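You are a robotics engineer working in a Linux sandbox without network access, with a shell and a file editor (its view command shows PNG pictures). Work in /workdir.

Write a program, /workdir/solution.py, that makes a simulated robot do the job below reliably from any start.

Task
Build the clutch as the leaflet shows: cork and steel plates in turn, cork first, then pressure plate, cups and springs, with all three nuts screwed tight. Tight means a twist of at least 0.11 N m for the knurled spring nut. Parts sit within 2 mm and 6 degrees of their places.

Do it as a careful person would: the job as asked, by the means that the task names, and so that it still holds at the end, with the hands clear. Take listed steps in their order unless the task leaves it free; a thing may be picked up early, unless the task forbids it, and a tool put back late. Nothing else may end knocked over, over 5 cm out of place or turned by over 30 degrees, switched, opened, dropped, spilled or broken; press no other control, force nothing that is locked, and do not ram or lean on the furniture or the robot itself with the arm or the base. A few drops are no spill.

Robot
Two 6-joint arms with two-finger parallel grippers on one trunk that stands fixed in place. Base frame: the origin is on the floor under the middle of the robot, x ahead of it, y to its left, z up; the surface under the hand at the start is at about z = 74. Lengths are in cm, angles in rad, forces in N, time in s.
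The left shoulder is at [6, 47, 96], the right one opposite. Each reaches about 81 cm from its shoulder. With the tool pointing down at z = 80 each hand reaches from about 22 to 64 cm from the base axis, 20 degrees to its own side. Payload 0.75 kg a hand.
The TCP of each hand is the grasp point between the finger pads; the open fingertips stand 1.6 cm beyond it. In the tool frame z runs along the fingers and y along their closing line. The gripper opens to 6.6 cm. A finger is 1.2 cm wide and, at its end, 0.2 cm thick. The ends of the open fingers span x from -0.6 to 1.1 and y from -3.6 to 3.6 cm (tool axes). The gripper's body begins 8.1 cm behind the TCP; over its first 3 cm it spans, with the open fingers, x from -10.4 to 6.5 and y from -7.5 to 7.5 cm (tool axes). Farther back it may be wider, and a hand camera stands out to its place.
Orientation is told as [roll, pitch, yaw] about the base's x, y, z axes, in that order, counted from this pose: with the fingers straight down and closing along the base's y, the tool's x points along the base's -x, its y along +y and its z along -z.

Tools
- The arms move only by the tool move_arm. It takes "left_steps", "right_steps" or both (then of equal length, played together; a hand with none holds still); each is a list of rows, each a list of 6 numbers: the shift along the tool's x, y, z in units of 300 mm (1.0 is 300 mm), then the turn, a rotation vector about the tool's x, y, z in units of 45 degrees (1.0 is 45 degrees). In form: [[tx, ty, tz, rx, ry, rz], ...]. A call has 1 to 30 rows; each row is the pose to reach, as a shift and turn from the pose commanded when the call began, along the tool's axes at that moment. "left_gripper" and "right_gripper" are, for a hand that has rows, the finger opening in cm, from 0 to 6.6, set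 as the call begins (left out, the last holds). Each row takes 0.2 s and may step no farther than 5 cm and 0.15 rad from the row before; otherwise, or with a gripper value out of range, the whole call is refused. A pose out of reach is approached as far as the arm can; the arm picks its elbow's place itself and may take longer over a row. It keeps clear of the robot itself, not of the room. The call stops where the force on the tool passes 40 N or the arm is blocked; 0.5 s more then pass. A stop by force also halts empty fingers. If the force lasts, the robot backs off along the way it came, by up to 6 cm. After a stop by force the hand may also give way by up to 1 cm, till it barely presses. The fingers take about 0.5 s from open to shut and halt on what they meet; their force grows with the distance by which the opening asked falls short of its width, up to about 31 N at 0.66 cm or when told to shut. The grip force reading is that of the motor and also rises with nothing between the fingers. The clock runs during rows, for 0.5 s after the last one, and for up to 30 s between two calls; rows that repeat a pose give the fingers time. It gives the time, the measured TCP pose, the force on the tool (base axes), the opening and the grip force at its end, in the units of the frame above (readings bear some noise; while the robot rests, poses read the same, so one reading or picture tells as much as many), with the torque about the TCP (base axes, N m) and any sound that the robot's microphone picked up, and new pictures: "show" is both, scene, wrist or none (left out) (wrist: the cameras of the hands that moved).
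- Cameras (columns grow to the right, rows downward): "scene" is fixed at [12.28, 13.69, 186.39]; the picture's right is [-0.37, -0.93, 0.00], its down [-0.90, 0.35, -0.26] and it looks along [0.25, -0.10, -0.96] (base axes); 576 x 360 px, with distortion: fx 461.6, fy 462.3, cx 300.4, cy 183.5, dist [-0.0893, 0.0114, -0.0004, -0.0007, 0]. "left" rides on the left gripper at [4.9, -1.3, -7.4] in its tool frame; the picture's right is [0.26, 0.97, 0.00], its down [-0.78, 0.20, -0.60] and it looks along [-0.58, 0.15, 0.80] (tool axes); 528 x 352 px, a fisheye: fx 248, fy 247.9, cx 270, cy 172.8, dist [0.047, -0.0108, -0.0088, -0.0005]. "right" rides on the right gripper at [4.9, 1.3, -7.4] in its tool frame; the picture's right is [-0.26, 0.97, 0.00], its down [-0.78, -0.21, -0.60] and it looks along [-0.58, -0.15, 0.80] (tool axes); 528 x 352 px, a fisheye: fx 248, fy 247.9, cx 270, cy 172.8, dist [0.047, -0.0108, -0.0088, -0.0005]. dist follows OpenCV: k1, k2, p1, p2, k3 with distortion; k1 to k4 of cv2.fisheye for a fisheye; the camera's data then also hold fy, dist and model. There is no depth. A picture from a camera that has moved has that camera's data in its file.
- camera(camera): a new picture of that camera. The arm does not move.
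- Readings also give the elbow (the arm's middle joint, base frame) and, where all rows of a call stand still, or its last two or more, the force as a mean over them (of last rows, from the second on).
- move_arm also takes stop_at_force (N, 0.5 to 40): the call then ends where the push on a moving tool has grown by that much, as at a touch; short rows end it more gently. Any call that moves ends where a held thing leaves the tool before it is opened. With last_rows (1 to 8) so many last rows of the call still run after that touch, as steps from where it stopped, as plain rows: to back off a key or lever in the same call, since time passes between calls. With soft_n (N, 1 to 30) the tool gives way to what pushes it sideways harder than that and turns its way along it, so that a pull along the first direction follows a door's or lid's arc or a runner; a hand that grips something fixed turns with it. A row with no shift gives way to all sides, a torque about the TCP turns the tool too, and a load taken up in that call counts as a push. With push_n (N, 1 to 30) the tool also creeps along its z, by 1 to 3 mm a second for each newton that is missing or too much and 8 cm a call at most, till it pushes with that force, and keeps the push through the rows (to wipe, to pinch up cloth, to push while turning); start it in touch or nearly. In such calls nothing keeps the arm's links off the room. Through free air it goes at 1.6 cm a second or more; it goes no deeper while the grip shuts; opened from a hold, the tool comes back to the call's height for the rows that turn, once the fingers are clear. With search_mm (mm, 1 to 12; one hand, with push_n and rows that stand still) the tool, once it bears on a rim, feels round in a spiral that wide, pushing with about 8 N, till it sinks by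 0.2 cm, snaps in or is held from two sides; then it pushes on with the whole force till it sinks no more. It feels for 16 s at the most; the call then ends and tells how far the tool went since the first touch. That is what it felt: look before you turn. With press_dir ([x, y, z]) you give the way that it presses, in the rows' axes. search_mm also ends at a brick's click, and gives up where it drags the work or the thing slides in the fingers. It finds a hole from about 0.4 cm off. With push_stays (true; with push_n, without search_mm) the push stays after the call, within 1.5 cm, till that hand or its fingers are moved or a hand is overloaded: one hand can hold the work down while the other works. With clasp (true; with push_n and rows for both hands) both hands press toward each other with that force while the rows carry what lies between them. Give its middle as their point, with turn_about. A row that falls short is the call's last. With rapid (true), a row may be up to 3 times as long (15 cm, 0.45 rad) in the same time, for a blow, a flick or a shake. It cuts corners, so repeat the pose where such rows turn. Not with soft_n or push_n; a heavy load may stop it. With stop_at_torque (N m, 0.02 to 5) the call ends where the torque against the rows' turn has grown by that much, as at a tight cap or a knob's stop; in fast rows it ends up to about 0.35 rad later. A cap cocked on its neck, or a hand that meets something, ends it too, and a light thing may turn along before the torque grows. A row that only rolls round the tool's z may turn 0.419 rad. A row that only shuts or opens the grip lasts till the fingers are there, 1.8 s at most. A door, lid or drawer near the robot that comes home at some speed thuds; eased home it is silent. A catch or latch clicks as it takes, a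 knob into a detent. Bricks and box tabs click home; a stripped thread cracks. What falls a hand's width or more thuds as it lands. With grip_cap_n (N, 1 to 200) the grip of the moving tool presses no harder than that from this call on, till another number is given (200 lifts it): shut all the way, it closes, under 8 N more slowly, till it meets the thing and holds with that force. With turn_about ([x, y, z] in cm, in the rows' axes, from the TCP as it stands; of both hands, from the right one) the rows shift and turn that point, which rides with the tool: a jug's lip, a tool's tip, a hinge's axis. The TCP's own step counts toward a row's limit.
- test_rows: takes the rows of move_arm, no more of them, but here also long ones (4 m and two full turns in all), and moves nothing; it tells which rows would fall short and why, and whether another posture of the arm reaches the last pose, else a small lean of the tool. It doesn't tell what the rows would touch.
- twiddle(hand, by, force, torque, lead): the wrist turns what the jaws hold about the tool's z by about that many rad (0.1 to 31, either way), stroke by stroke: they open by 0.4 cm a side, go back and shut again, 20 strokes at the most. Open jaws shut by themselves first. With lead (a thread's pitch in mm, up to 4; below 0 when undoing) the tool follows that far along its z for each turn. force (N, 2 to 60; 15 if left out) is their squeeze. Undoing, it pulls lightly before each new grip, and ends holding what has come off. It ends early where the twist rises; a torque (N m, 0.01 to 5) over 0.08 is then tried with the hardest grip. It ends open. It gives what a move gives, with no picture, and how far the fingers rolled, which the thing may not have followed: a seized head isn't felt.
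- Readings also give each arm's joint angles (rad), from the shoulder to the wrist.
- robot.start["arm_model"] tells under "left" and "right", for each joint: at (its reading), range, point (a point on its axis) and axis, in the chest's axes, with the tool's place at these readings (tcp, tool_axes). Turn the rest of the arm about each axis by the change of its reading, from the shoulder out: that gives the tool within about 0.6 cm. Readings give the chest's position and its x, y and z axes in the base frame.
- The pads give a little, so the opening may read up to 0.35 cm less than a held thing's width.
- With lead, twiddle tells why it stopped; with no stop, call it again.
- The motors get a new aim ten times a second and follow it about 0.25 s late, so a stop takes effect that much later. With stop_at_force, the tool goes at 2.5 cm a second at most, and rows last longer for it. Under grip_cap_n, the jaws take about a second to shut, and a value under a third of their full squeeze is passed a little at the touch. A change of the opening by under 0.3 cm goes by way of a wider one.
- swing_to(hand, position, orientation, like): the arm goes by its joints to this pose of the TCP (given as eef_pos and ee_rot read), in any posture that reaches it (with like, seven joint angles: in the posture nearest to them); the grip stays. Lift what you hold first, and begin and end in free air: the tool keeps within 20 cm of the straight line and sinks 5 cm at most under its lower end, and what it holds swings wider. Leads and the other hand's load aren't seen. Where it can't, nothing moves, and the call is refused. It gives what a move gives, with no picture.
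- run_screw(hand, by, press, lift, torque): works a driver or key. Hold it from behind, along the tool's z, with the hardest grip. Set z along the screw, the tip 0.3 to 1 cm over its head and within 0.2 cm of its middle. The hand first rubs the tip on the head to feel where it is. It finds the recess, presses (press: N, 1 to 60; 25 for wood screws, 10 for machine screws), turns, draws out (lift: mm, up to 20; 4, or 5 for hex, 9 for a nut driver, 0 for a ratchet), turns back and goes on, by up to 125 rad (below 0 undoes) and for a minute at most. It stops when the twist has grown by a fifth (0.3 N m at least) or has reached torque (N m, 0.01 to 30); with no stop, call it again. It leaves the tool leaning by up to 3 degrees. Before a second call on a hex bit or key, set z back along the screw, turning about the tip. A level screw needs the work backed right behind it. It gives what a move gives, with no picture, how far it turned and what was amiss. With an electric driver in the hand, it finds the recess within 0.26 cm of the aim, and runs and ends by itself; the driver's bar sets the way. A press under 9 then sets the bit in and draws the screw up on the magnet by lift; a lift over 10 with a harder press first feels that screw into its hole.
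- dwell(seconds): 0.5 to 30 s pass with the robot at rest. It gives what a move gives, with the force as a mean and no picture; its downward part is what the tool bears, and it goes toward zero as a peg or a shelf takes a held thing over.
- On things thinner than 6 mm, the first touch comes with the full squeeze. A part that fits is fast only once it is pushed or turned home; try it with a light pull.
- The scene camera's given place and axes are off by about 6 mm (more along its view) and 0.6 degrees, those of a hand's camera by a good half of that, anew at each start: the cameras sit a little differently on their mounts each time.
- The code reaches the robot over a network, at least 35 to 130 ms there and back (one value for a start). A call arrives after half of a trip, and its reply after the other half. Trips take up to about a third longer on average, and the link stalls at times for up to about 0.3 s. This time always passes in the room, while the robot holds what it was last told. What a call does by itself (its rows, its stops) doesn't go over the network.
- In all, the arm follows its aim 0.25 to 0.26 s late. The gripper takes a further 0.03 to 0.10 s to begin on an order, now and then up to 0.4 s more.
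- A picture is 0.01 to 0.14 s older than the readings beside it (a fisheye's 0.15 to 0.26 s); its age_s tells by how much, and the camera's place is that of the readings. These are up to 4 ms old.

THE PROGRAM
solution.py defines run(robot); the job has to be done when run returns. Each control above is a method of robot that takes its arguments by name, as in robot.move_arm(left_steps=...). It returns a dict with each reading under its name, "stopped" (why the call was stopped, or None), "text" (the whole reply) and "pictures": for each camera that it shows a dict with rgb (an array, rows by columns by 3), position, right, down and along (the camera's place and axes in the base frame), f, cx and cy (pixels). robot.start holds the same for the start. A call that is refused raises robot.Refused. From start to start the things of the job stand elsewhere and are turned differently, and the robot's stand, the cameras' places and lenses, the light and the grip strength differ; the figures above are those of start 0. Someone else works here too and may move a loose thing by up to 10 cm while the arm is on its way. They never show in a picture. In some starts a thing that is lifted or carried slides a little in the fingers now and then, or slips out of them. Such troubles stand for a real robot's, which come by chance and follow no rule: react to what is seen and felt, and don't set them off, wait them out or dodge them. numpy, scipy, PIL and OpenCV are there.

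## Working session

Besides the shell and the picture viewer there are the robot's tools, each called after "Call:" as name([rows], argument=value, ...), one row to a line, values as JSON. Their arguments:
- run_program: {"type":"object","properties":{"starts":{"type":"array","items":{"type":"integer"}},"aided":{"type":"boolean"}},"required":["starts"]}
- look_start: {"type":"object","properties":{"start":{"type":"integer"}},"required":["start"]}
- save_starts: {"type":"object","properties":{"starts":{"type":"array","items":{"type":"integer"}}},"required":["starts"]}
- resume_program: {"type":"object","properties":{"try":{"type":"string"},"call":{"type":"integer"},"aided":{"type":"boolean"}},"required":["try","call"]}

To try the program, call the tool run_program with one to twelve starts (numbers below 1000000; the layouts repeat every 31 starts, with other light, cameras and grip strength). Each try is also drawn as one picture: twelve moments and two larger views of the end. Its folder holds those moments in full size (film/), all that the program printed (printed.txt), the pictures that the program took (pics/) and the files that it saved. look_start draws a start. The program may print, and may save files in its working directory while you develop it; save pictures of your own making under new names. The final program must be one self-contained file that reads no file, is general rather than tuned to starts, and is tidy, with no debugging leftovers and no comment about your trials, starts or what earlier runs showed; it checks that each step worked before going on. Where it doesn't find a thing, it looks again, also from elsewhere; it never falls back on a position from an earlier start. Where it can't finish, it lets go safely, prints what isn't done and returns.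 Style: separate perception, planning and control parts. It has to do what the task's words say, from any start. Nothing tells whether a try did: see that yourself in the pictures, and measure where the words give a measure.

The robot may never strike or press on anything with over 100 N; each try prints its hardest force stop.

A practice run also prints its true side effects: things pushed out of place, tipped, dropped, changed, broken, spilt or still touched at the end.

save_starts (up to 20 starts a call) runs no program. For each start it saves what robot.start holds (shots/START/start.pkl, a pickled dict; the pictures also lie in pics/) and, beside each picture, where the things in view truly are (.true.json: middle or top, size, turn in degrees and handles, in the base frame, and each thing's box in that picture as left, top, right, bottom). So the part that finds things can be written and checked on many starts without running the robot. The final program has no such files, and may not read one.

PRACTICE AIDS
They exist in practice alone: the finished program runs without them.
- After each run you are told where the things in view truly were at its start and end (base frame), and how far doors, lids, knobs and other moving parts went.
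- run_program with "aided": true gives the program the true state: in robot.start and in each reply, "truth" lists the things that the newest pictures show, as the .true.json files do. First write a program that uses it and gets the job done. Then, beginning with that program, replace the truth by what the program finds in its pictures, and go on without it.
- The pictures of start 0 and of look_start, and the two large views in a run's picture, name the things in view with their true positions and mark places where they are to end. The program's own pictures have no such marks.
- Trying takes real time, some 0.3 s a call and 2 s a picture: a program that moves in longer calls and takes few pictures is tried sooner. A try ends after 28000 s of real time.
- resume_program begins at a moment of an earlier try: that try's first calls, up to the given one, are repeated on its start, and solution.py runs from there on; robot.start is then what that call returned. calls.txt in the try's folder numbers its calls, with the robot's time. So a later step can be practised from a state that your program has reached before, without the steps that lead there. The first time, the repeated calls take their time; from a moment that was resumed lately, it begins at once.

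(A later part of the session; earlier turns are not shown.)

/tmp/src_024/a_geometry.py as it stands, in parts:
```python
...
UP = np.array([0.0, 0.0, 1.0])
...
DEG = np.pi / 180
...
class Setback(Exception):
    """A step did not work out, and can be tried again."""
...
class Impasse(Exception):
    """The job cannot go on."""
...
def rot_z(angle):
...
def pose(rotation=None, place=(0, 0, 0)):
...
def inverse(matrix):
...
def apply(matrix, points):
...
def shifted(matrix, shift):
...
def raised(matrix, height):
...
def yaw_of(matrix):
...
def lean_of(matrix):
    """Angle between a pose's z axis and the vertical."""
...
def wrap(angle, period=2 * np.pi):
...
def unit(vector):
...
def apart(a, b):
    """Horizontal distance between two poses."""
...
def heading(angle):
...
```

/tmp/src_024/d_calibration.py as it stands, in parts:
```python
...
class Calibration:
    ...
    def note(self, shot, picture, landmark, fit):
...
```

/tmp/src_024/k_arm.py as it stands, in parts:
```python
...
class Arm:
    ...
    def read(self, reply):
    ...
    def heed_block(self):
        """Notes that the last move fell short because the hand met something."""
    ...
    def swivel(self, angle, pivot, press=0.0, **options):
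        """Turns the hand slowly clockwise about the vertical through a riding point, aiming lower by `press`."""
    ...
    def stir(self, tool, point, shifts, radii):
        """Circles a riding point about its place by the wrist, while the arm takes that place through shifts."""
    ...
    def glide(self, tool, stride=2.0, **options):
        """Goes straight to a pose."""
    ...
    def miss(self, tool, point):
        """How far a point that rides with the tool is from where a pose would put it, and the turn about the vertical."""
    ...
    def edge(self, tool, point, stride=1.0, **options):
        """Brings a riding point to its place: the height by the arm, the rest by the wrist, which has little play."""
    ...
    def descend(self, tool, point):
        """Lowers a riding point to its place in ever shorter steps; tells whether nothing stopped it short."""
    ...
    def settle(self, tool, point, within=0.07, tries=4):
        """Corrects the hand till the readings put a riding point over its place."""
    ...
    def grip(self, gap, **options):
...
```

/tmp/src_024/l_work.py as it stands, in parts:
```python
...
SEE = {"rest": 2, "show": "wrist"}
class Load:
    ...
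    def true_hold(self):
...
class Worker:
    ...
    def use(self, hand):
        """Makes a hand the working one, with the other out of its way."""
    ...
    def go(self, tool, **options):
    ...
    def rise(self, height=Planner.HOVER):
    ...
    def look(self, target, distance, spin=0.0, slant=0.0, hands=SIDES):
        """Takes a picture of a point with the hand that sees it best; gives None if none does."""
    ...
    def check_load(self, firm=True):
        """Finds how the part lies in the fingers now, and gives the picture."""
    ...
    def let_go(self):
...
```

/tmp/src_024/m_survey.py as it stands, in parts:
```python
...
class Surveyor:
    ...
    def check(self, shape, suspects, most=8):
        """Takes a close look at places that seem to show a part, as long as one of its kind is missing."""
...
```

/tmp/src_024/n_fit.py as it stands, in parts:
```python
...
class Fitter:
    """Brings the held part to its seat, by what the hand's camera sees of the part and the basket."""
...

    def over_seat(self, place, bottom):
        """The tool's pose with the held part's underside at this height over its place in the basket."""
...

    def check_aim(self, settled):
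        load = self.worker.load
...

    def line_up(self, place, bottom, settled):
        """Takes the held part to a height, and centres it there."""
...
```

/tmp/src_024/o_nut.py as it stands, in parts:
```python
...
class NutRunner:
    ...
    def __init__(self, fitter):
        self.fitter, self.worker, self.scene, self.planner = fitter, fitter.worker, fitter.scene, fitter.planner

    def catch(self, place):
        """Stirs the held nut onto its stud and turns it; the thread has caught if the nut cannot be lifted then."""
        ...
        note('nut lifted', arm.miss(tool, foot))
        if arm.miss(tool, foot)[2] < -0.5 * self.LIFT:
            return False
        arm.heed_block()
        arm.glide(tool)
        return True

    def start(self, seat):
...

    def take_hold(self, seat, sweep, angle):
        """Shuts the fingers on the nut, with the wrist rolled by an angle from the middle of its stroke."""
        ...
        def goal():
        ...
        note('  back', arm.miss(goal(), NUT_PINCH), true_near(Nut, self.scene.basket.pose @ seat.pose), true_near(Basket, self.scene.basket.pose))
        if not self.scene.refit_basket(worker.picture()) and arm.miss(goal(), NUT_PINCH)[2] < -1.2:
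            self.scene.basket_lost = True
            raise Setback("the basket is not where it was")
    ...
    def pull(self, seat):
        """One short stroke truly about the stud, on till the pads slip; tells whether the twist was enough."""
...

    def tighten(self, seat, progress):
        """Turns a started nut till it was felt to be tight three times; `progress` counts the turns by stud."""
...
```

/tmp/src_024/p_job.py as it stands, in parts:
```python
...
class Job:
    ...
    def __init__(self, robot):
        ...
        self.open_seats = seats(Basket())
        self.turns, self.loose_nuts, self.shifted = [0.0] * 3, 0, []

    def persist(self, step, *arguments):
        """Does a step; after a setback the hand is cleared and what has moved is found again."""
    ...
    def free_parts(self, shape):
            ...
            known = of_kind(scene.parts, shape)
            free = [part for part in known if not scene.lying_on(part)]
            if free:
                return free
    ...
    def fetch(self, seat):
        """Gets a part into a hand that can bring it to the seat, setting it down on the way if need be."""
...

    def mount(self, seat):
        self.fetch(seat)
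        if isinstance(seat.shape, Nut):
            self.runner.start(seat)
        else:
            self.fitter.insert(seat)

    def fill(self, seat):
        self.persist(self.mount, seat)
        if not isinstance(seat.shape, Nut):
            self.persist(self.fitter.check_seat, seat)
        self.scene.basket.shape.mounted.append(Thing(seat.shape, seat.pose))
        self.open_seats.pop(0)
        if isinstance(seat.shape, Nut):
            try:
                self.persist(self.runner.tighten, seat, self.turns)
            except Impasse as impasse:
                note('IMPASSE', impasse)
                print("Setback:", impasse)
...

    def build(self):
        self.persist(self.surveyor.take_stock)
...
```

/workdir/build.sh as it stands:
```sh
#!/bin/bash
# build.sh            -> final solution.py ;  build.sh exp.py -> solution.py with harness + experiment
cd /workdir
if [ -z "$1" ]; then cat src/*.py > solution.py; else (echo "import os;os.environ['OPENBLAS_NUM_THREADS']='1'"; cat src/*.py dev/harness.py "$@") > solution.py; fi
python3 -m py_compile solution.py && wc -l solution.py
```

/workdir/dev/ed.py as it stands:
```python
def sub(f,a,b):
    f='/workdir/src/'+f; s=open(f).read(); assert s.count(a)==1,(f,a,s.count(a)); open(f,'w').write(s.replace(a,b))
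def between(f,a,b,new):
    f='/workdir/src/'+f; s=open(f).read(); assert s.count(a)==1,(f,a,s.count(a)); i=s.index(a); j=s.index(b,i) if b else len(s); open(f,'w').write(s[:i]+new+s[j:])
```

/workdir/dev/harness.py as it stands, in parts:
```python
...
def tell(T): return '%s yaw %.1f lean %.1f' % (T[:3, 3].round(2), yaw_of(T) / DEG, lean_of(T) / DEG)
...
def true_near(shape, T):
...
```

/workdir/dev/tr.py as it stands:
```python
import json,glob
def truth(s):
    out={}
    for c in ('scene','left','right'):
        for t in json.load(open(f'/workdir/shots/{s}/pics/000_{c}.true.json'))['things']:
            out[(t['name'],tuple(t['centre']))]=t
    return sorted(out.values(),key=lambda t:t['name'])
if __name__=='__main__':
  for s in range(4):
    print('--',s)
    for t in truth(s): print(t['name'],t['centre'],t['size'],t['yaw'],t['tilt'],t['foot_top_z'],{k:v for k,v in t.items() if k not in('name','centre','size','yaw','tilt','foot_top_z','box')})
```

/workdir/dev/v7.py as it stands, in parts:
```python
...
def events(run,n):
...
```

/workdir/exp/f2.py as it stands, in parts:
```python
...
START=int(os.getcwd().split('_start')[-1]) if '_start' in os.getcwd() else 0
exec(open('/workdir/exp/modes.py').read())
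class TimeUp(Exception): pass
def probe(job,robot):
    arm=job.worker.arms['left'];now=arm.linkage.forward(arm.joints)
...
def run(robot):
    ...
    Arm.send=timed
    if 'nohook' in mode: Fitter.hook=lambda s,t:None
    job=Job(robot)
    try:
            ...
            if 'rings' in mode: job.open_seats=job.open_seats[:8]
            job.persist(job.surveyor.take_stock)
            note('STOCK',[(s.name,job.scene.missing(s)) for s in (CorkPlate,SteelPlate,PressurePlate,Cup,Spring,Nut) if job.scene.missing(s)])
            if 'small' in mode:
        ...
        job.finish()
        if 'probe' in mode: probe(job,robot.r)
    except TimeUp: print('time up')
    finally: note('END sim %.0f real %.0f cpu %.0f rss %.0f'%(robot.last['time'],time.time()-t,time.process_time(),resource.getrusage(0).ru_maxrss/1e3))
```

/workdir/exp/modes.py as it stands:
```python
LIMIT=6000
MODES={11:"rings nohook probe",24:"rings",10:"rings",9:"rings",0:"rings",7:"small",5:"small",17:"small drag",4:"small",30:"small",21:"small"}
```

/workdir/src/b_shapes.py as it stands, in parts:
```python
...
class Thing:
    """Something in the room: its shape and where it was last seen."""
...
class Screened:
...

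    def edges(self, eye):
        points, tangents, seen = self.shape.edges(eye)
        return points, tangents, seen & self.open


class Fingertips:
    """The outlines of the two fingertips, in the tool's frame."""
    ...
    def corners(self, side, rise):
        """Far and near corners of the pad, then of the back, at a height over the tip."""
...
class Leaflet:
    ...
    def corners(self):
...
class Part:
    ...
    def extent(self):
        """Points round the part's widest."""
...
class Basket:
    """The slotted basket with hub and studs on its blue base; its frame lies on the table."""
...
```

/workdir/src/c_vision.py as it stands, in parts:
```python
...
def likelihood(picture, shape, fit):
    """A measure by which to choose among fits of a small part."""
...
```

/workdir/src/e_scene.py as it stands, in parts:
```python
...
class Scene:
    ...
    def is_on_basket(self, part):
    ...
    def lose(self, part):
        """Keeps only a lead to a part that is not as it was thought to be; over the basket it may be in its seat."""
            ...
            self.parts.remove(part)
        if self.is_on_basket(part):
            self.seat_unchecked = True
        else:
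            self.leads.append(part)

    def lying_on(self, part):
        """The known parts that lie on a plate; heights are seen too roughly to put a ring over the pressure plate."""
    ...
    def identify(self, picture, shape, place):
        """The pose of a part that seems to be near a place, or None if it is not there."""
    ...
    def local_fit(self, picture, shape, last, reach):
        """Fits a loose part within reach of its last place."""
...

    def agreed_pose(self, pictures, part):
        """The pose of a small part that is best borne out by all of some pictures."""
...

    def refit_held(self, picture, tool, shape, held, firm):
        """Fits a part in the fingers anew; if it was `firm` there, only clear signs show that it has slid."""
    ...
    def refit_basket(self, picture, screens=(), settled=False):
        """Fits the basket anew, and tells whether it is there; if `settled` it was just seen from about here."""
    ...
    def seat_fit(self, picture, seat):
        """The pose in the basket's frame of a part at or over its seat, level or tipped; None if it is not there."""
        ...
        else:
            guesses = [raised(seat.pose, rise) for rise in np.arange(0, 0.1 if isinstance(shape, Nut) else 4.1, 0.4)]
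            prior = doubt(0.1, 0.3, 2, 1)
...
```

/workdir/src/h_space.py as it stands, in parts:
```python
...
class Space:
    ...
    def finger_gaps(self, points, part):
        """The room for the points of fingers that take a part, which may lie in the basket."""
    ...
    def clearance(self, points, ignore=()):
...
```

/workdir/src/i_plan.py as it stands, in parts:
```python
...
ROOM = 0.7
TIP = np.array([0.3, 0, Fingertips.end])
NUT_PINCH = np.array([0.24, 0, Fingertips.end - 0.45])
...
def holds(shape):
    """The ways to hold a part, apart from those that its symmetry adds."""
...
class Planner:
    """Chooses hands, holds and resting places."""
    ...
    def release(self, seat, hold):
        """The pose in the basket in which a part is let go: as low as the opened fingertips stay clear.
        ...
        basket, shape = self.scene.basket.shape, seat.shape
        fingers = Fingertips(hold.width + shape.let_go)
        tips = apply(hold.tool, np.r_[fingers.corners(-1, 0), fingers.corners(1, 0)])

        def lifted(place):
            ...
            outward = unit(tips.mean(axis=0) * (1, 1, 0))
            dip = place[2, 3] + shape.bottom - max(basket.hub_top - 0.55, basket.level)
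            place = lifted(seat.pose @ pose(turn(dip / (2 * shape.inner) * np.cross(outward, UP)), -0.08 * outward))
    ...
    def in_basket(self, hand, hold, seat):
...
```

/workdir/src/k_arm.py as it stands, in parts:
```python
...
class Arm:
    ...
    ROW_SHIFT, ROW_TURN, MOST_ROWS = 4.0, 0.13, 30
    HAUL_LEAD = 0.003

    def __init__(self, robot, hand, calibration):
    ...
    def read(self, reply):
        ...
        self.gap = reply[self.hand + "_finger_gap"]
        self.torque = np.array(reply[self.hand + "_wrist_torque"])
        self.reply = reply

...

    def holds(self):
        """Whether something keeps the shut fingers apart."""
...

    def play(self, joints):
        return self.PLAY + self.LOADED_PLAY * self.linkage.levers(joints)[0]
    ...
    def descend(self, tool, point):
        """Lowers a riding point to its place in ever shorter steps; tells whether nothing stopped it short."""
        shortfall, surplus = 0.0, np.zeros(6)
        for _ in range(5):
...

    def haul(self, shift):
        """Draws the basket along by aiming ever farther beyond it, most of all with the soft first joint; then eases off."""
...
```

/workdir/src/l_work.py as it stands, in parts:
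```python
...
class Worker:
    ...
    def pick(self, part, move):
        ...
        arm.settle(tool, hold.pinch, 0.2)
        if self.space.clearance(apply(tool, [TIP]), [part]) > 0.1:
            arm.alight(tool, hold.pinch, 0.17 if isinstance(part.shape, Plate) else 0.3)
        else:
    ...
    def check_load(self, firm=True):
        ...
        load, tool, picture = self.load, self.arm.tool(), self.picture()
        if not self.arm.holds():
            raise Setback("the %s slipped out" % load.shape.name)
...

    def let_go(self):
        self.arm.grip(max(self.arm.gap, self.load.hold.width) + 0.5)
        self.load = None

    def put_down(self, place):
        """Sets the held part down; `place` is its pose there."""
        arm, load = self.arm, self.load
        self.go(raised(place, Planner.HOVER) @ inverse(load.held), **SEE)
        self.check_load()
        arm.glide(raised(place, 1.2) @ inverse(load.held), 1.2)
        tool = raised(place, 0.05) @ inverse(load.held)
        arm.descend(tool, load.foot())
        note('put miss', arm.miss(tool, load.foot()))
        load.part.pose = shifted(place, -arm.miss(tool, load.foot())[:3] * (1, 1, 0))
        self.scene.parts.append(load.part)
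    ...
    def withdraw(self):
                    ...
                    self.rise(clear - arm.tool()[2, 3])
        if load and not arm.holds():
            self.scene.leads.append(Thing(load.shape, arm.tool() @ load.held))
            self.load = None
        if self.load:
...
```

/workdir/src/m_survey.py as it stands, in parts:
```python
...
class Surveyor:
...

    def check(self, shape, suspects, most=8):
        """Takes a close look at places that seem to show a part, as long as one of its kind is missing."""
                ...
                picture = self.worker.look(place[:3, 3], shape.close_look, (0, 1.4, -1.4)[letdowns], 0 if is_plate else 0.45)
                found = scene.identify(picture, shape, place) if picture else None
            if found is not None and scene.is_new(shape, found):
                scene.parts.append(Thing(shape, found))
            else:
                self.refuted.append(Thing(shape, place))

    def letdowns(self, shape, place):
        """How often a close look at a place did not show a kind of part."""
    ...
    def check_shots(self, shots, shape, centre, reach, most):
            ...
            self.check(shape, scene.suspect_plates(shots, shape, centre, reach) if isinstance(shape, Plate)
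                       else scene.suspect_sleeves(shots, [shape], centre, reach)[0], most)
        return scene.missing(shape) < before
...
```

```bash
cd /workdir/dev && cat > /tmp/e2.py <<'EOF'
from ed import *
sub('b_shapes.py','''    def edges(self, eye):
        pieces = []
        for side in (-1, 1):
            tip, upper''','''    def ends(self):
        return np.r_[self.corners(-1, 0), self.corners(1, 0)]

    def edges(self, eye):
        pieces = []
        for side in (-1, 1):
            tip, upper''')
sub('i_plan.py','''        fingers = Fingertips(hold.width + shape.let_go)
        tips = apply(hold.tool, np.r_[fingers.corners(-1, 0), fingers.corners(1, 0)])
''','''        tips = apply(hold.tool, Fingertips(hold.width + shape.let_go).ends())
''')
sub('i_plan.py','basket.hub_top - 0.55','basket.hub_top - 0.48')
sub('e_scene.py','''        if self.is_on_basket(part):
            self.seat_unchecked = True
        else:
            self.leads.append(part)
''','''        self.leads.append(part)
        self.seat_unchecked |= self.is_on_basket(part)
''')
between('e_scene.py','    def agreed_pose(','    def refit_held','''    def agreed_pose(self, pictures, shape, places):
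        """Of the poses that some pictures gave for a small part, the one that all of them bear out best."""
        return max(places, key=lambda place: 0.1 * sum(place[:3, 2] @ other[:3, 2] > 0.9 for other in places) + sum(
            likelihood(picture, shape, self.local_fit(picture, shape, place, 0.5)) for picture in pictures))

''')
sub('e_scene.py','''np.arange(0, 0.1 if isinstance(shape, Nut) else 4.1, 0.4)]''','''((-0.9, -0.6, -0.3) if isinstance(shape, Nut) else np.arange(0, 4.1, 0.4))]''')
# ---- arm
sub('k_arm.py','''        self.torque = np.array(reply[self.hand + "_wrist_torque"])
''','''        self.force, self.torque = (np.array(reply[self.hand + name]) for name in ("_contact_force", "_wrist_torque"))
''')
between('k_arm.py','    def holds(self):','    def play','''    def holds(self, width):
        """Whether something of about this width keeps the shut fingers apart."""
        return max(width - 0.8, 0.5) < self.gap < width + 0.4

''')
sub('k_arm.py','''    HAUL_LEAD = 0.003
''','''    HAUL_LEAD, BLOCKING_FORCE = 0.003, 12.0
''')
between('k_arm.py','        shortfall, surplus = 0.0','    def haul','''        shortfall, surplus, blocked = 0.0, np.zeros(6), False
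        for _ in range(5):
            left = -self.miss(tool, point)[2]
            if left < 0.13 or blocked:
                break
            aim = raised(tool, min(0.25 * left, 0.35) * (left > 0.2))
            self.edge(aim, point, 0.4)
            shortfall += max(-self.miss(aim, point)[2], 0)
            surplus += self.lag - self.slack
            blocked = shortfall > 0.7 or self.force[2] > self.BLOCKING_FORCE
        if blocked:
            self.slack = self.slack + surplus
        return self.miss(tool, point)[2] > -0.3

''')
# ---- worker
sub('l_work.py','''        if self.space.clearance(apply(tool, [TIP]), [part]) > 0.1:
''','''        if self.space.finger_gaps(apply(tool, Fingertips(hold.width + ROOM).ends()), part).min() > 0.1:
''')
sub('l_work.py','if not self.arm.holds():','if not self.arm.holds(load.hold.width):')
between('l_work.py','    def let_go(self):','    def put_down','''    def let_go(self):
        """Opens the fingers a little; where they halt on something, the hand rises a little and opens them wider."""
        arm, load, self.load = self.arm, self.load, None
        shut = arm.gap
        for count in range(3):
            with suppress(Setback):
                if count:
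                    arm.glide(raised(arm.tool(), 0.25))
                arm.grip(max(shut, load.hold.width) + load.shape.let_go + 0.35 * count)
            note('opened %.2f from %.2f' % (arm.gap, shut))
            if arm.gap > shut + 0.25:
                return

''')
sub('l_work.py','''        if load and not arm.holds():
            self.scene.leads.append(Thing(load.shape, arm.tool() @ load.held))
''','''        if load and not arm.holds(load.hold.width):
            self.scene.lose(Thing(load.shape, arm.tool() @ load.held))
''')
# ---- survey
sub('m_survey.py','''    def check(self, shape, suspects, most=8):''','''    def check(self, shape, suspects, most=8, thorough=False):''')
sub('m_survey.py','''                found = scene.identify(picture, shape, place) if picture else None
''','''                found = scene.identify(picture, shape, place) if picture else None
            if found is not None and not is_plate and (thorough or lean_of(found) > 0.5):
                found = self.review(shape, found, picture)
''')
sub('m_survey.py','''    def letdowns(self''','''    def review(self, shape, place, picture):
        """The pose of a small part after two more looks at it from other sides."""
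        others = [self.worker.look(place[:3, 3], shape.close_look, spin, slant) for spin, slant in ((1.6, 0.45), (-1.6, 0.1))]
        others = [other for other in others if other]
        places = [place] + [self.scene.identify(other, shape, place) for other in others]
        return self.scene.agreed_pose([picture] + others, shape, [place for place in places if place is not None])

    def letdowns(self''')
sub('m_survey.py','''centre, reach)[0], most)''','''centre, reach)[0], most, thorough=True)''')
# ---- fitter
between('n_fit.py','    def over_seat(','    def check_aim','''    def over_seat(self, seat, height=None):
        """The tool's pose for letting the held part go, or with the part's lowest point at another height over that."""
        load = self.worker.load
        place = self.planner.release(seat, load.true_hold())
        if height is not None:
            place = raised(place, height - apply(place, load.shape.extent())[:, 2].min())
        return self.scene.basket.pose @ place @ inverse(load.held)

''')
between('n_fit.py','    def line_up(',None,'''    def line_up(self, seat, height, settled):
        """Takes the held part to a height, and centres it there."""
        arm, load = self.worker.arm, self.worker.load
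        arm.edge(self.over_seat(seat, height), load.foot(), rest=1, show="wrist")
        if not self.check_aim(settled) and not settled:
            self.scene.basket_lost = True
            raise Setback("the basket is not where it was")
        arm.settle(self.over_seat(seat, height), load.foot(), 0.1, 3)
        note('lined', arm.miss(self.over_seat(seat, height), load.foot()))

    def bring(self, seat):
        """Brings the held part to just over the studs, and gives its seat in the turn in which it is to go down."""
        worker = self.worker
        turned = self.planner.in_basket(worker.arm.hand, worker.load.true_hold(), seat)[1]
        if turned is None:
            raise Setback("the %s does not fit in as it is held" % seat.shape.name)
        self.planner.attempt = self.over_seat(turned, 12.0)
        worker.go(self.over_seat(turned, 12.0), **SEE)
        self.check_aim(False)
        worker.arm.glide(self.over_seat(turned, 10.2), 1.0)
        self.line_up(turned, self.OVER_STUDS, False)
        return turned

    def back_off(self, seat, above):
        """Lifts a held part that did not go in, and aims it anew."""
        self.worker.arm.glide(self.over_seat(seat, above + 1.0), 0.7, **SEE)
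        self.worker.check_load(firm=False)
        self.line_up(seat, above, above < self.OVER_STUDS)

    def feel_in(self, tool):
        """Presses the held part lightly on what it has met, and moves it in a spiral about its place."""
        arm, foot = self.worker.arm, self.worker.load.foot()
        arm.stir(tool, foot, [(-arm.miss(tool, foot)[2] - 0.6) * UP] * len(self.SPIRAL), self.SPIRAL)
        note('felt in', arm.miss(tool, foot))

    def work_down(self, seat, above, height=None):
        """Lowers the held part past an edge, on which it may catch."""
        arm, load = self.worker.arm, self.worker.load
        for count in range(4):
            if count:
                self.back_off(seat, above)
            tool = self.over_seat(seat, height)
            if not arm.descend(tool, load.foot()):
                self.feel_in(tool)
                if not arm.descend(tool, load.foot()):
                    continue
            note('lowered', arm.miss(tool, load.foot()))
            return
        raise Setback("the %s does not go down" % load.shape.name)

    def insert(self, seat):
        seat = self.bring(seat)
        if isinstance(seat.shape, Sleeve):
            self.work_down(seat, self.OVER_STUDS, self.OVER_WALL + 0.1)
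        self.line_up(seat, self.OVER_WALL, True)
        self.work_down(seat, self.OVER_WALL)
        if isinstance(seat.shape, SteelPlate):
            self.hook(self.over_seat(seat))
        self.leave(Planner.HOVER)

    def hook(self, tool):
        """Draws the dipped side of a held steel plate against the hub, which gives the other side room to fall."""
        arm, load = self.worker.arm, self.worker.load
        outward = unit((apply(tool, load.hold.pinch) - apply(tool, load.foot())) * (1, 1, 0))
        arm.edge(shifted(tool, 0.38 * outward - arm.miss(tool, load.hold.pinch)[2] * UP), load.hold.pinch, rest=1)
        note('hooked', arm.miss(tool, load.hold.pinch), outward)

    def leave(self, height):
        """Lets the held part go in the basket."""
        self.scene.seat_unchecked = True
        self.worker.let_go()
        self.worker.rise(height)

    def find_in_seat(self, seat, picture):
        """The pose in the basket of the part at a seat, or None if it is not seen; and whether it sits right."""
        scene = self.scene
        if not picture:
            return None, False
        if not scene.refit_basket(picture, [Thing(seat.shape, scene.basket.pose @ seat.pose)]):
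            note('no basket')
        place = scene.seat_fit(picture, seat)
        if place is None:
            note('LAID', seat.shape.name, 'not seen')
            return None, False
        hang = place[2, 3] - seat.pose[2, 3] + 0.75 * seat.shape.size * np.sin(lean_of(place))
        note('LAID', seat.shape.name, 'hang %.2f' % hang, tell(place), 'want', tell(seat.pose), true_near(seat.shape, scene.basket.pose @ place), true_near(Basket, scene.basket.pose))
        return place, hang < seat.shape.most_hang

    def ease_in(self, seat, place, depth):
        """Sets the shut fingers on the highest side of a part that hangs; they sink to a depth, stir it and turn it.

        On a steel plate they also draw outward, since its inner edge is what hangs on the hub.
        """
        worker, frame, shape = self.worker, self.scene.basket.pose, seat.shape
        radius, drift, circle = (4.1, 0.5, 0.3) if isinstance(shape, SteelPlate) else (shape.touch_radius, 0.0, 0.45)
        bearing = np.arctan2(-place[1, 2], -place[0, 2])
        twist = wrap(yaw_of(seat.pose) - yaw_of(place), 2 * np.pi / shape.symmetry) if shape.symmetry else 0.0
        point = place[:3, 3] + radius * (heading(bearing) + np.tan(lean_of(place)) * UP) + shape.top * isinstance(shape, Sleeve) * UP
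        hand, tool = self.planner.touch(point)
        worker.use(hand)
        worker.go(raised(tool, Planner.HOVER), gap=0, **SEE)
        self.scene.refit_basket(worker.picture(), [Thing(shape, frame @ place)])
        arm, tool = worker.arm, self.scene.basket.pose @ inverse(frame) @ tool
        arm.glide(raised(tool, 1.6), 1.0)
        arm.descend(raised(tool, 0.4), TIP)
        rows, bearing = np.arange(52), bearing + yaw_of(frame)
        shifts = [(radius + outward) * heading(bearing + angle) - radius * heading(bearing) + height * UP
                  for angle, outward, height in zip(np.interp(rows, (20, 48), (0, 1.2 * twist)),
                                                    np.interp(rows, (14, 48), (0, drift)),
                                                    np.interp(rows, (0, 24, 51), (0.3, 0.1 - depth, -depth)))]
        arm.stir(tool, TIP, shifts, np.full(len(rows), circle))
        note('eased twist %.0f' % (twist / DEG), arm.miss(tool, TIP))
        worker.rise()

    def check_seat(self, seat, picture):
        """Makes sure that a seat is filled; a part that hangs over it is eased in, or left to be taken again."""
        scene, shape, eased, unseen = self.scene, seat.shape, 0, 0
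        if self.find_in_seat(seat, picture)[1]:
            return
        for spin in (0, 1.3, -1.3) * 3:
            place, sits = self.find_in_seat(
                seat, self.worker.look(apply(scene.basket.pose, seat.pose[:3, 3]), shape.close_look, spin, 0.35))
            if sits:
                return
            unseen = unseen + 1 if place is None else 0
            if unseen == 3:
                scene.leads.append(Thing(shape, scene.basket.pose))
                scene.seat_unchecked = False
                raise Setback("no %s is in its place" % shape.name)
            if place is not None:
                part = Thing(shape, scene.basket.pose @ place)
                if (eased >= 2 or apart(place, seat.pose) > 0.6) and self.planner.grasps(part, part.pose):
                    scene.parts.append(part)
                    scene.seat_unchecked = False
                    raise Setback("the %s hangs over its place" % shape.name)
                self.ease_in(seat, place, min(0.45 + 0.15 * eased, 0.8))
                eased += 1
        raise Impasse("the %s does not sit in its place" % shape.name)


''')
# ---- nut
between('o_nut.py','    def catch(self','    def take_hold','''    def catch(self, seat):
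        """Stirs the held nut onto its stud and turns it; the thread has caught if the nut cannot be lifted then."""
        arm, foot = self.worker.arm, self.worker.load.foot()
        tool = self.fitter.over_seat(seat, Basket.stud_top - 0.3)
        arm.descend(tool, foot)
        note('nut down', arm.miss(tool, foot))
        self.fitter.feel_in(tool)
        arm.swivel(Planner.FIRST_TURN, foot, 0.5)
        arm.heed_block()
        beside, tool = arm.miss(tool, foot)[2] > 0.75, arm.tool()
        note('nut turned', arm.miss(self.fitter.over_seat(seat, Basket.stud_top), foot), arm.torque)
        arm.glide(raised(tool, self.LIFT), 0.4, rest=1)
        note('nut lifted', arm.miss(tool, foot))
        if arm.miss(tool, foot)[2] > -0.5 * self.LIFT:
            if not beside:
                arm.heed_block()
                arm.glide(tool)
                return True
        return False

    def start(self, seat):
        """Gets the held nut onto the thread of its stud."""
        fitter, self.turns = self.fitter, 0.0
        seat = fitter.bring(seat)
        for count in range(5):
            if count:
                fitter.back_off(seat, fitter.OVER_STUDS)
            if self.catch(seat):
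                return fitter.leave(3.0)
        self.scene.basket_lost = True
        raise Setback("the nut's thread did not catch")

''')
sub('o_nut.py','''        self.fitter, self.worker, self.scene, self.planner = fitter, fitter.worker, fitter.scene, fitter.planner
''','''        self.fitter, self.worker, self.scene, self.planner = fitter, fitter.worker, fitter.scene, fitter.planner
        self.turns = 0.0
''')
sub('o_nut.py','''        if not self.scene.refit_basket(worker.picture()) and arm.miss(goal(), NUT_PINCH)[2] < -1.2:
''','''        nut = Thing(seat.shape, self.scene.basket.pose @ seat.pose)
        if not self.scene.refit_basket(worker.picture(), [nut]) and arm.miss(goal(), NUT_PINCH)[2] < -1.2:
''')
between('o_nut.py','    def tighten(self',None,'''    def tighten(self, seat):
        """Turns a started nut till it was felt to be tight three times; tells whether it was."""
        worker, tight = self.worker, 0
        worker.use(self.planner.nut_hand(seat))
        try:
            while self.turns < self.FREE_TURNS - 0.1:
                self.turns += self.spin(seat, 2 * np.pi * (self.FREE_TURNS - self.turns)) / (2 * np.pi)
                note('turns %.2f' % self.turns)
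            while self.turns < (self.TIGHT_TURNS if tight >= 3 else self.MOST_TURNS):
                tight = tight + 1 if self.pull(seat) else max(tight - 0.5, 0)
                self.turns += (self.PULL + self.AFTER_PULL) / (2 * np.pi)
                note('turns %.2f' % self.turns, tight)
        finally:
            worker.arm.grip(self.OPEN)
            worker.rise()
        note('NUT DONE', true_near(Nut, self.scene.basket.pose @ seat.pose), true_near(Basket, self.scene.basket.pose))
        return tight >= 3


''')
# ---- job
sub('p_job.py','''        self.turns, self.loose_nuts, self.shifted = [0.0] * 3, 0, []
''','''        self.loose_nuts, self.shifted = 0, []
''')
sub('p_job.py','''            free = [part for part in known if not scene.lying_on(part)]
''','''            free = list(filter(scene.is_on_basket, known)) or [part for part in known if not scene.lying_on(part)]
''')
between('p_job.py','    def mount(self','    def build','''    def mount(self, seat):
        """Brings a part to its seat, unless a try that failed may have left one there, and makes sure of it."""
        is_nut, picture = isinstance(seat.shape, Nut), None
        if not self.scene.seat_unchecked:
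            self.fetch(seat)
            (self.runner.start if is_nut else self.fitter.insert)(seat)
            picture = self.worker.picture()
        self.fitter.check_seat(seat, picture)
        if is_nut and not self.runner.tighten(seat):
            self.loose_nuts += 1

    def fill(self, seat):
        self.persist(self.mount, seat)
        self.scene.basket.shape.mounted.append(Thing(seat.shape, seat.pose))
        self.scene.seat_unchecked = False
        self.open_seats.remove(seat)

''')
sub('p_job.py','self.open_seats.remove(seat)','self.open_seats.pop(0)')
EOF
PYTHONPATH=.:$PYTHONPATH python3 /tmp/e2.py; cd /workdir; grep -h "nut turned" runs/024_start*/notes.txt | awk '{print $0}' | sed 's/.*turned \[//' | awk '{print $3}' | tr -d ']' | sort -n | tr '\n' ' '; echo; grep -h -A1 "nut turned" runs/024_start65/notes.txt | head -40; cat dev/p1.py
```

```text
-0.07 0.04 0.17 0.22 0.23 0.29 0.3 0.31 0.32 0.32 0.34 0.35 0.36 0.39 0.39 0.41 0.42 0.43 0.45 0.47 0.49 0.56 0.58 0.67 0.75 0.8 1.25 1.36 1.51 1.56 1.61 1.62 1.84 1.86 2.05 
[444] nut turned [-0.06  0.04  0.39  0.8 ] [-0.01 -0.07  0.06]
[445] nut lifted [ 0.08 -0.12 -0.03 -0.01]
--
[617] nut turned [-0.07  0.14  0.04  0.81] [0.09 0.03 0.07]
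[618] nut lifted [ 0.07 -0.12 -0.3   0.  ]
--
[792] nut turned [-0.5  -0.7   1.86  0.79] [0.03 0.01 0.  ]
[793] nut lifted [-0.05 -0.06 -1.2   0.  ]
--
[800] nut turned [-0.64  0.37  0.8   0.8 ] [0.04 0.03 0.05]
[801] nut lifted [-0.01 -0.07 -1.35  0.  ]
--
[810] nut turned [-0.38  0.6   0.58  0.78] [-0.07 -0.04  0.24]
[811] nut lifted [ 0.09 -0.25 -0.94 -0.  ]
--
[818] nut turned [-0.33  0.71  0.67  0.79] [-0.09 -0.07  0.26]
[819] nut lifted [-0.05 -0.19 -1.2  -0.  ]
--
[826] nut turned [-0.6  -0.3   1.36  0.79] [-0.02 -0.02  0.04]
[827] nut lifted [ 0.09 -0.12 -1.23  0.01]
--
[848] nut turned [-0.21  0.29  1.51  0.78] [-0.01  0.01  0.05]
[849] nut lifted [ 0.08 -0.19 -0.88 -0.01]
--
[855] nut turned [-0.13 -0.4   1.61  0.79] [0.05 0.   0.03]
[856] nut lifted [-0.1  -0.03 -1.48  0.  ]
--
[862] nut turned [-0.24 -0.09  1.84  0.79] [-0.04 -0.01  0.07]
[863] nut lifted [-0.04 -0.19 -1.04 -0.  ]
--
[871] nut turned [-0.16  0.08  1.56  0.79] [0.04 0.02 0.09]
[872] nut lifted [ 0.07 -0.09 -1.06  0.  ]
--
[877] nut turned [-0.12 -0.22  1.62  0.79] [0.   0.01 0.03]
[878] nut lifted [-0.06 -0.11 -1.25  0.  ]
--
[899] nut turned [0.55 0.36 2.05 0.8 ] [ 1.32 -0.06  1.62]
[900] nut lifted [ 0.22 -0.25 -0.03 -0.  ]
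from lib import *
from tr import truth
import time
def scene_of(s):
    S=pickle.load(open('/workdir/shots/%d/start.pkl'%s,'rb'));sc=Scene(S);T=truth(s);cal=sc.calibration
    for h in SIDES:
        assert sc.spot_tray(Shot(h,cal.linkage[h].joints(read_tool(S,h)),S[h+'_finger_gap'],S['pictures'][h]))
    C=np.array([t['centre'] for t in T if t['name']=='cork plate']).mean(0);tl=sc.trays['left'].pose
    d=np.r_[C[:2]-tl[:2,3],0]
    for t in sc.trays.values(): t.pose=shifted(t.pose,d)
    for h in SIDES: cal.errors[h][:9]*=0
    sc.leaflet=Thing(Leaflet(),sc.middle()@flat_pose(18.5,0,0))
    for t in T:
        if 'basket' in t['name']: sc.basket=Thing(Basket(),flat_pose(*t['centre'][:2],TABLE,t['yaw']*DEG));continue
        sh=KIND[t['name']]();z=t['foot_top_z']
        if isinstance(sh,Plate): P=flat_pose(*t['centre'][:2],(z[0]+sh.thick if t['tilt']<3 else t['centre'][2]-.4),(t['yaw']+{CorkPlate:0,SteelPlate:30,PressurePlate:-30}[type(sh)])*DEG)
        elif t['tilt']>45: P=flat_pose(*t['centre'][:2],sc.support(np.array(t['centre'])),t['yaw']*DEG)@sh.rests()[2]
        else: P=flat_pose(*t['centre'])
        sc.parts.append(Thing(sh,P))

    return sc
def sim(s):
    sc=scene_of(s);pl=Planner(sc,Space(sc));out=[];t0=time.process_time()
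    for seat in seats(Basket()):
        o=''
        if isinstance(seat.shape,Plate) and os.environ.get('SMALL'):
            sc.parts.remove(of_kind(sc.parts,seat.shape)[0]) if of_kind(sc.parts,seat.shape) else 0;sc.basket.shape.mounted.append(Thing(seat.shape,seat.pose));continue
        for k in range(6):
            known=of_kind(sc.parts,seat.shape)
            if not known: break
            if isinstance(seat.shape,SteelPlate):
                for lid in of_kind(sc.parts,PressurePlate):
                    if any(lid in sc.lying_on(p) for p in known): m=pl.aside(lid);o+='A(%.1f %s)'%(m.cost,m.place[:3,3].round(0));lid.pose=m.place
            free=[p for p in known if not sc.lying_on(p)]
            if not free:
                lid=sc.lying_on(known[0])[0];m=pl.aside(lid);o+='A(%.1f)'%m.cost
                if m.hand is None: sc.parts.remove(known[0]);break
                lid.pose=m.place;continue
            plan,part=min([(pl.to_seat(p,seat),p) for p in free],key=lambda o:o[0].cost)
            if not np.isfinite(plan.cost) and o.count('D')<3:
                b=pl.in_the_way(part,seat)
                if b: m=pl.aside(b);o+='W(%s %.1f)'%(b.shape.name,m.cost);b.pose=m.place;continue
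                d=pl.making_room(part)
                if d is not None:
                    h,T,d=d;sc.basket_dragged=sc.basket_dragged+d;o+='D%s%s%.0f'%(d[:2].round(1),h[0],180-lean_of(T)/DEG);sc.basket.pose=shifted(sc.basket.pose,d);continue
            if not np.isfinite(plan.cost): o+='NONE%s'%part.pose[:3,3].round(0);sc.parts.remove(part);break
            o+='%s%s%.0f:%.1f'%('~' if is_lying(part.pose) else '',plan.move.hand[0],plan.move.hold.lean/DEG,plan.cost)
            if plan.last: sc.parts.remove(part);break
            o+='>' if plan.move.place[2,3]>76.4 or isinstance(seat.shape,Sleeve) else '_>';part.pose=plan.move.place
        sc.basket.shape.mounted.append(Thing(seat.shape,seat.pose))
        if isinstance(seat.shape,Nut):
            h=pl.nut_hand(seat);o+=' [%s %.0f/%.0f %.1f]'%(h[0],180-lean_of(pl.nut_grip(h,seat))/DEG,180-lean_of(pl.nut_grip(h,seat,.65))/DEG,pl.nut_stroke(h,seat))
        out.append(seat.shape.name.split()[0 if isinstance(seat.shape,Plate) else -1][:2]+' '+o)
    print(s,sc.basket.pose[:2,3],'cpu %.0f'%(time.process_time()-t0),' | '.join(out),flush=True)
if __name__=='__main__':
    for s in sys.argv[1:]: sim(int(s))
```

```bash
cd /workdir/dev && cat > /tmp/e3.py <<'EOF'
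from ed import *
sub('o_nut.py','''        if arm.miss(tool, foot)[2] > -0.5 * self.LIFT:
            if not beside:
                arm.heed_block()
                arm.glide(tool)
                return True
        return False
''','''        if arm.miss(tool, foot)[2] < -0.5 * self.LIFT:
            return False
        arm.heed_block()
        arm.glide(tool)
        return not beside
''')
EOF
PYTHONPATH=.:$PYTHONPATH python3 /tmp/e3.py; (python3 p1.py 0 1 2 3 4 5 6 7 > /tmp/p1a.txt 2>&1 &) ; cat > v8.py <<'EOF'
from lib import *
import lib,v7,time
for run,n in [x.split(':') for x in sys.argv[1:]]:
    for sc,pic,S,k,c in v7.events('024_start'+run,int(n)):
        out=[]
        for q in S[k:k+1]+[q for q in S[k+1:k+2] if k<7 or q.shape.name==S[k].shape.name]:
            t=time.time();p=sc.seat_fit(pic,q)
            out.append('none' if p is None else 'hang %.2f off %.2f'%(p[2,3]-q.pose[2,3]+.75*q.shape.size*np.sin(lean_of(p)),apart(p,q.pose)))
        old=[l for l in open('/workdir/runs/024_start%s/notes.txt'%run) if l.startswith('[%d] LAID'%c)]
        print(run,c,S[k].shape.name[-12:],' | ABSENT '.join(out),'| old',old[0].split('hang')[1][:5] if old else '',flush=True)
EOF
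python3 v8.py 62:99 65:141 66:83 2>&1 | tail -90; cat /tmp/p1a.txt
```

```text
62 57 cork plate hang -0.02 off 0.05 | ABSENT none | old  -0.0
62 103 steel plate hang 1.99 off 0.29 | ABSENT none | old  1.97
62 104 steel plate hang 1.98 off 0.32 | ABSENT none | old  1.99
62 111 steel plate hang 1.57 off 0.28 | ABSENT none | old  1.56
62 112 steel plate hang 1.59 off 0.25 | ABSENT none | old  1.57
62 118 steel plate hang 1.66 off 0.06 | ABSENT none | old  1.67
62 119 steel plate hang 1.79 off 0.08 | ABSENT none | old  1.78
62 126 steel plate hang -0.10 off 0.03 | ABSENT none | old  -0.0
62 144 cork plate hang 0.03 off 0.08 | ABSENT none | old  0.04
62 179 steel plate hang 0.12 off 0.06 | ABSENT none | old  0.12
62 195 cork plate hang -0.02 off 0.11 | ABSENT none | old  -0.0
62 233 steel plate hang -0.08 off 0.06 | ABSENT none | old  -0.0
62 249 cork plate hang -0.01 off 0.11 | ABSENT none | old  -0.0
62 266 essure plate hang 0.10 off 0.17 | old  0.08
62 285 spring cup hang 0.18 off 0.04 | ABSENT none | old  0.18
62 304 spring cup hang 0.22 off 0.06 | ABSENT none | old  0.22
62 333 spring cup hang 0.28 off 0.05 | old  0.28
62 351 spring hang 0.20 off 0.12 | ABSENT none | old  0.20
62 374 spring hang 0.93 off 0.14 | ABSENT none | old  0.89
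62 375 spring hang 0.59 off 0.04 | ABSENT none | old  0.60
62 395 spring hang 0.10 off 0.12 | old  0.09
62 414 nut hang -0.42 off 0.03 | ABSENT none | old 
62 589 nut hang -0.17 off 0.02 | ABSENT none | old 
65 65 cork plate hang -0.03 off 0.07 | ABSENT none | old  -0.0
65 109 steel plate hang -0.11 off 0.08 | ABSENT none | old  -0.1
65 128 cork plate hang -0.04 off 0.06 | ABSENT none | old  -0.0
65 145 steel plate hang 0.99 off 0.02 | ABSENT none | old  0.98
65 146 steel plate hang 1.02 off 0.01 | ABSENT none | old  1.00
65 154 steel plate hang -0.09 off 0.07 | ABSENT none | old  -0.0
65 173 cork plate hang -0.05 off 0.09 | ABSENT none | old  -0.0
65 192 steel plate hang -0.11 off 0.09 | ABSENT none | old  -0.1
65 284 cork plate hang 0.05 off 0.12 | ABSENT none | old  0.06
65 304 essure plate hang 0.25 off 0.13 | old  0.38
65 305 essure plate hang 0.16 off 0.07 | old  0.15
65 323 spring cup hang 0.04 off 0.07 | ABSENT none | old  0.04
65 347 spring cup hang 0.17 off 0.08 | ABSENT none | old  0.17
65 377 spring cup hang 0.05 off 0.04 | old  0.05
65 396 spring hang 0.02 off 0.04 | ABSENT none | old  0.03
65 413 spring hang -0.11 off 0.08 | ABSENT none | old  -0.1
65 431 spring hang 0.08 off 0.09 | old  0.11
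65 449 nut hang -0.16 off 0.04 | ABSENT none | old 
65 622 nut hang -0.46 off 0.08 | ABSENT none | old 
65 904 nut hang -0.90 off 0.16 | old 
66 54 cork plate hang -0.11 off 0.10 | ABSENT none | old  -0.1
66 87 steel plate hang 1.71 off 0.02 | ABSENT none | old  1.71
66 88 steel plate hang 1.72 off 0.02 | ABSENT none | old  1.71
66 95 steel plate hang 0.23 off 0.11 | ABSENT none | old  0.59
66 96 steel plate hang 0.45 off 0.05 | ABSENT none | old  0.45
66 103 steel plate hang 0.13 off 0.07 | ABSENT none | old  0.15
66 119 cork plate hang -0.15 off 0.03 | ABSENT none | old  -0.1
66 157 steel plate hang 0.50 off 0.12 | ABSENT none | old  0.49
66 158 steel plate hang -0.12 off 0.02 | ABSENT none | old  -0.1
66 174 cork plate hang -0.13 off 0.03 | ABSENT none | old  -0.1
66 218 steel plate hang -0.07 off 0.02 | ABSENT none | old  -0.0
66 233 cork plate hang -0.09 off 0.06 | ABSENT none | old  -0.0
66 296 essure plate hang 0.35 off 0.09 | old  0.38
66 297 essure plate hang 0.15 off 0.14 | old  0.23
66 319 spring cup hang 0.18 off 0.05 | ABSENT none | old  0.18
66 338 spring cup hang 0.16 off 0.08 | ABSENT none | old  0.16
66 354 spring cup hang 0.06 off 0.07 | old  0.06
66 373 spring hang 0.57 off 0.10 | ABSENT none | old  0.56
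66 400 spring hang 0.27 off 0.10 | ABSENT none | old  -0.0
66 420 spring hang -0.04 off 0.10 | old  -0.0
66 438 nut hang -0.11 off 0.09 | ABSENT none | old 
66 556 nut hang -0.28 off 0.10 | ABSENT none | old 
66 667 nut hang -0.26 off 0.02 | old 
```

```bash
sleep 45; cat /tmp/p1a.txt; ps aux | grep p1.py | head -3
```

```text
0 [50.5  8.6] cpu 100 co l0:0.4 | st A(0.0 [ 48. -41.  74.])l30:2.2 | co l0:0.4 | st r0:3.1>l15:1.1 | co l0:0.5 | st r0:3.2>l15:1.1 | co l0:0.5 | pr r42:2.1 | cu l12:0.3 | cu l0:0.0 | cu l12:0.3 | sp l12:0.3 | sp l0:0.0 | sp l12:0.3 | nu ~r-54:5.8 [l 4/6 2.6] | nu  [l 0/0 2.6] | nu  [l 3/3 2.6]
agent     9142  0.0  0.0   4320  2680 ?        S    03:00   0:00 grep p1.py
```

```bash
pkill -f p1.py; cd /workdir && python3 - <<'EOF'
s=open('exp/f2.py').read()
a=s.index('def probe');b=s.index('def run')
s=s[:a]+'''def spoil(job,name,shift,yaw):
    insert=Fitter.insert;done=[]
    def bad(s,seat):
        if done or not seat.shape.name.startswith(name): return insert(s,seat)
        done.append(1);seat=s.bring(seat);seat=seat._replace(pose=shifted(seat.pose,shift)@pose(rot_z(yaw*DEG)));note('SPOILED')
        s.worker.arm.edge(s.over_seat(seat,s.OVER_WALL-.2),s.worker.load.foot());s.leave(4.5)
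    Fitter.insert=bad
'''+s[b:]
s=s.replace("    if 'nohook' in mode: Fitter.hook=lambda s,t:None\n","").replace("        if 'probe' in mode: probe(job,robot.r)\n","")
s=s.replace("            job.persist(job.surveyor.take_stock)\n","""            if 'steels' in mode:
                S=job.open_seats;job.open_seats=[S[0]]+[S[1]._replace(pose=raised(S[1].pose,.2*k)) for k in range(2 if START in SPOIL else 3)]
            if START in SPOIL: spoil(job,*SPOIL[START])
            job.persist(job.surveyor.take_stock)
""")
open('exp/f2.py','w').write(s)
open('exp/modes.py','w').write('''LIMIT=6000
MODES={k:"steels" for k in range(100,112)}
SPOIL={100:("steel",(.9,0,0),0),101:("steel",(0,.3,0),12),102:("cork",(-.8,.4,0),20),103:("steel",(-.5,-.6,0),25)}
''')
EOF
./build.sh exp/f2.py
```

```text
3117 solution.py
```

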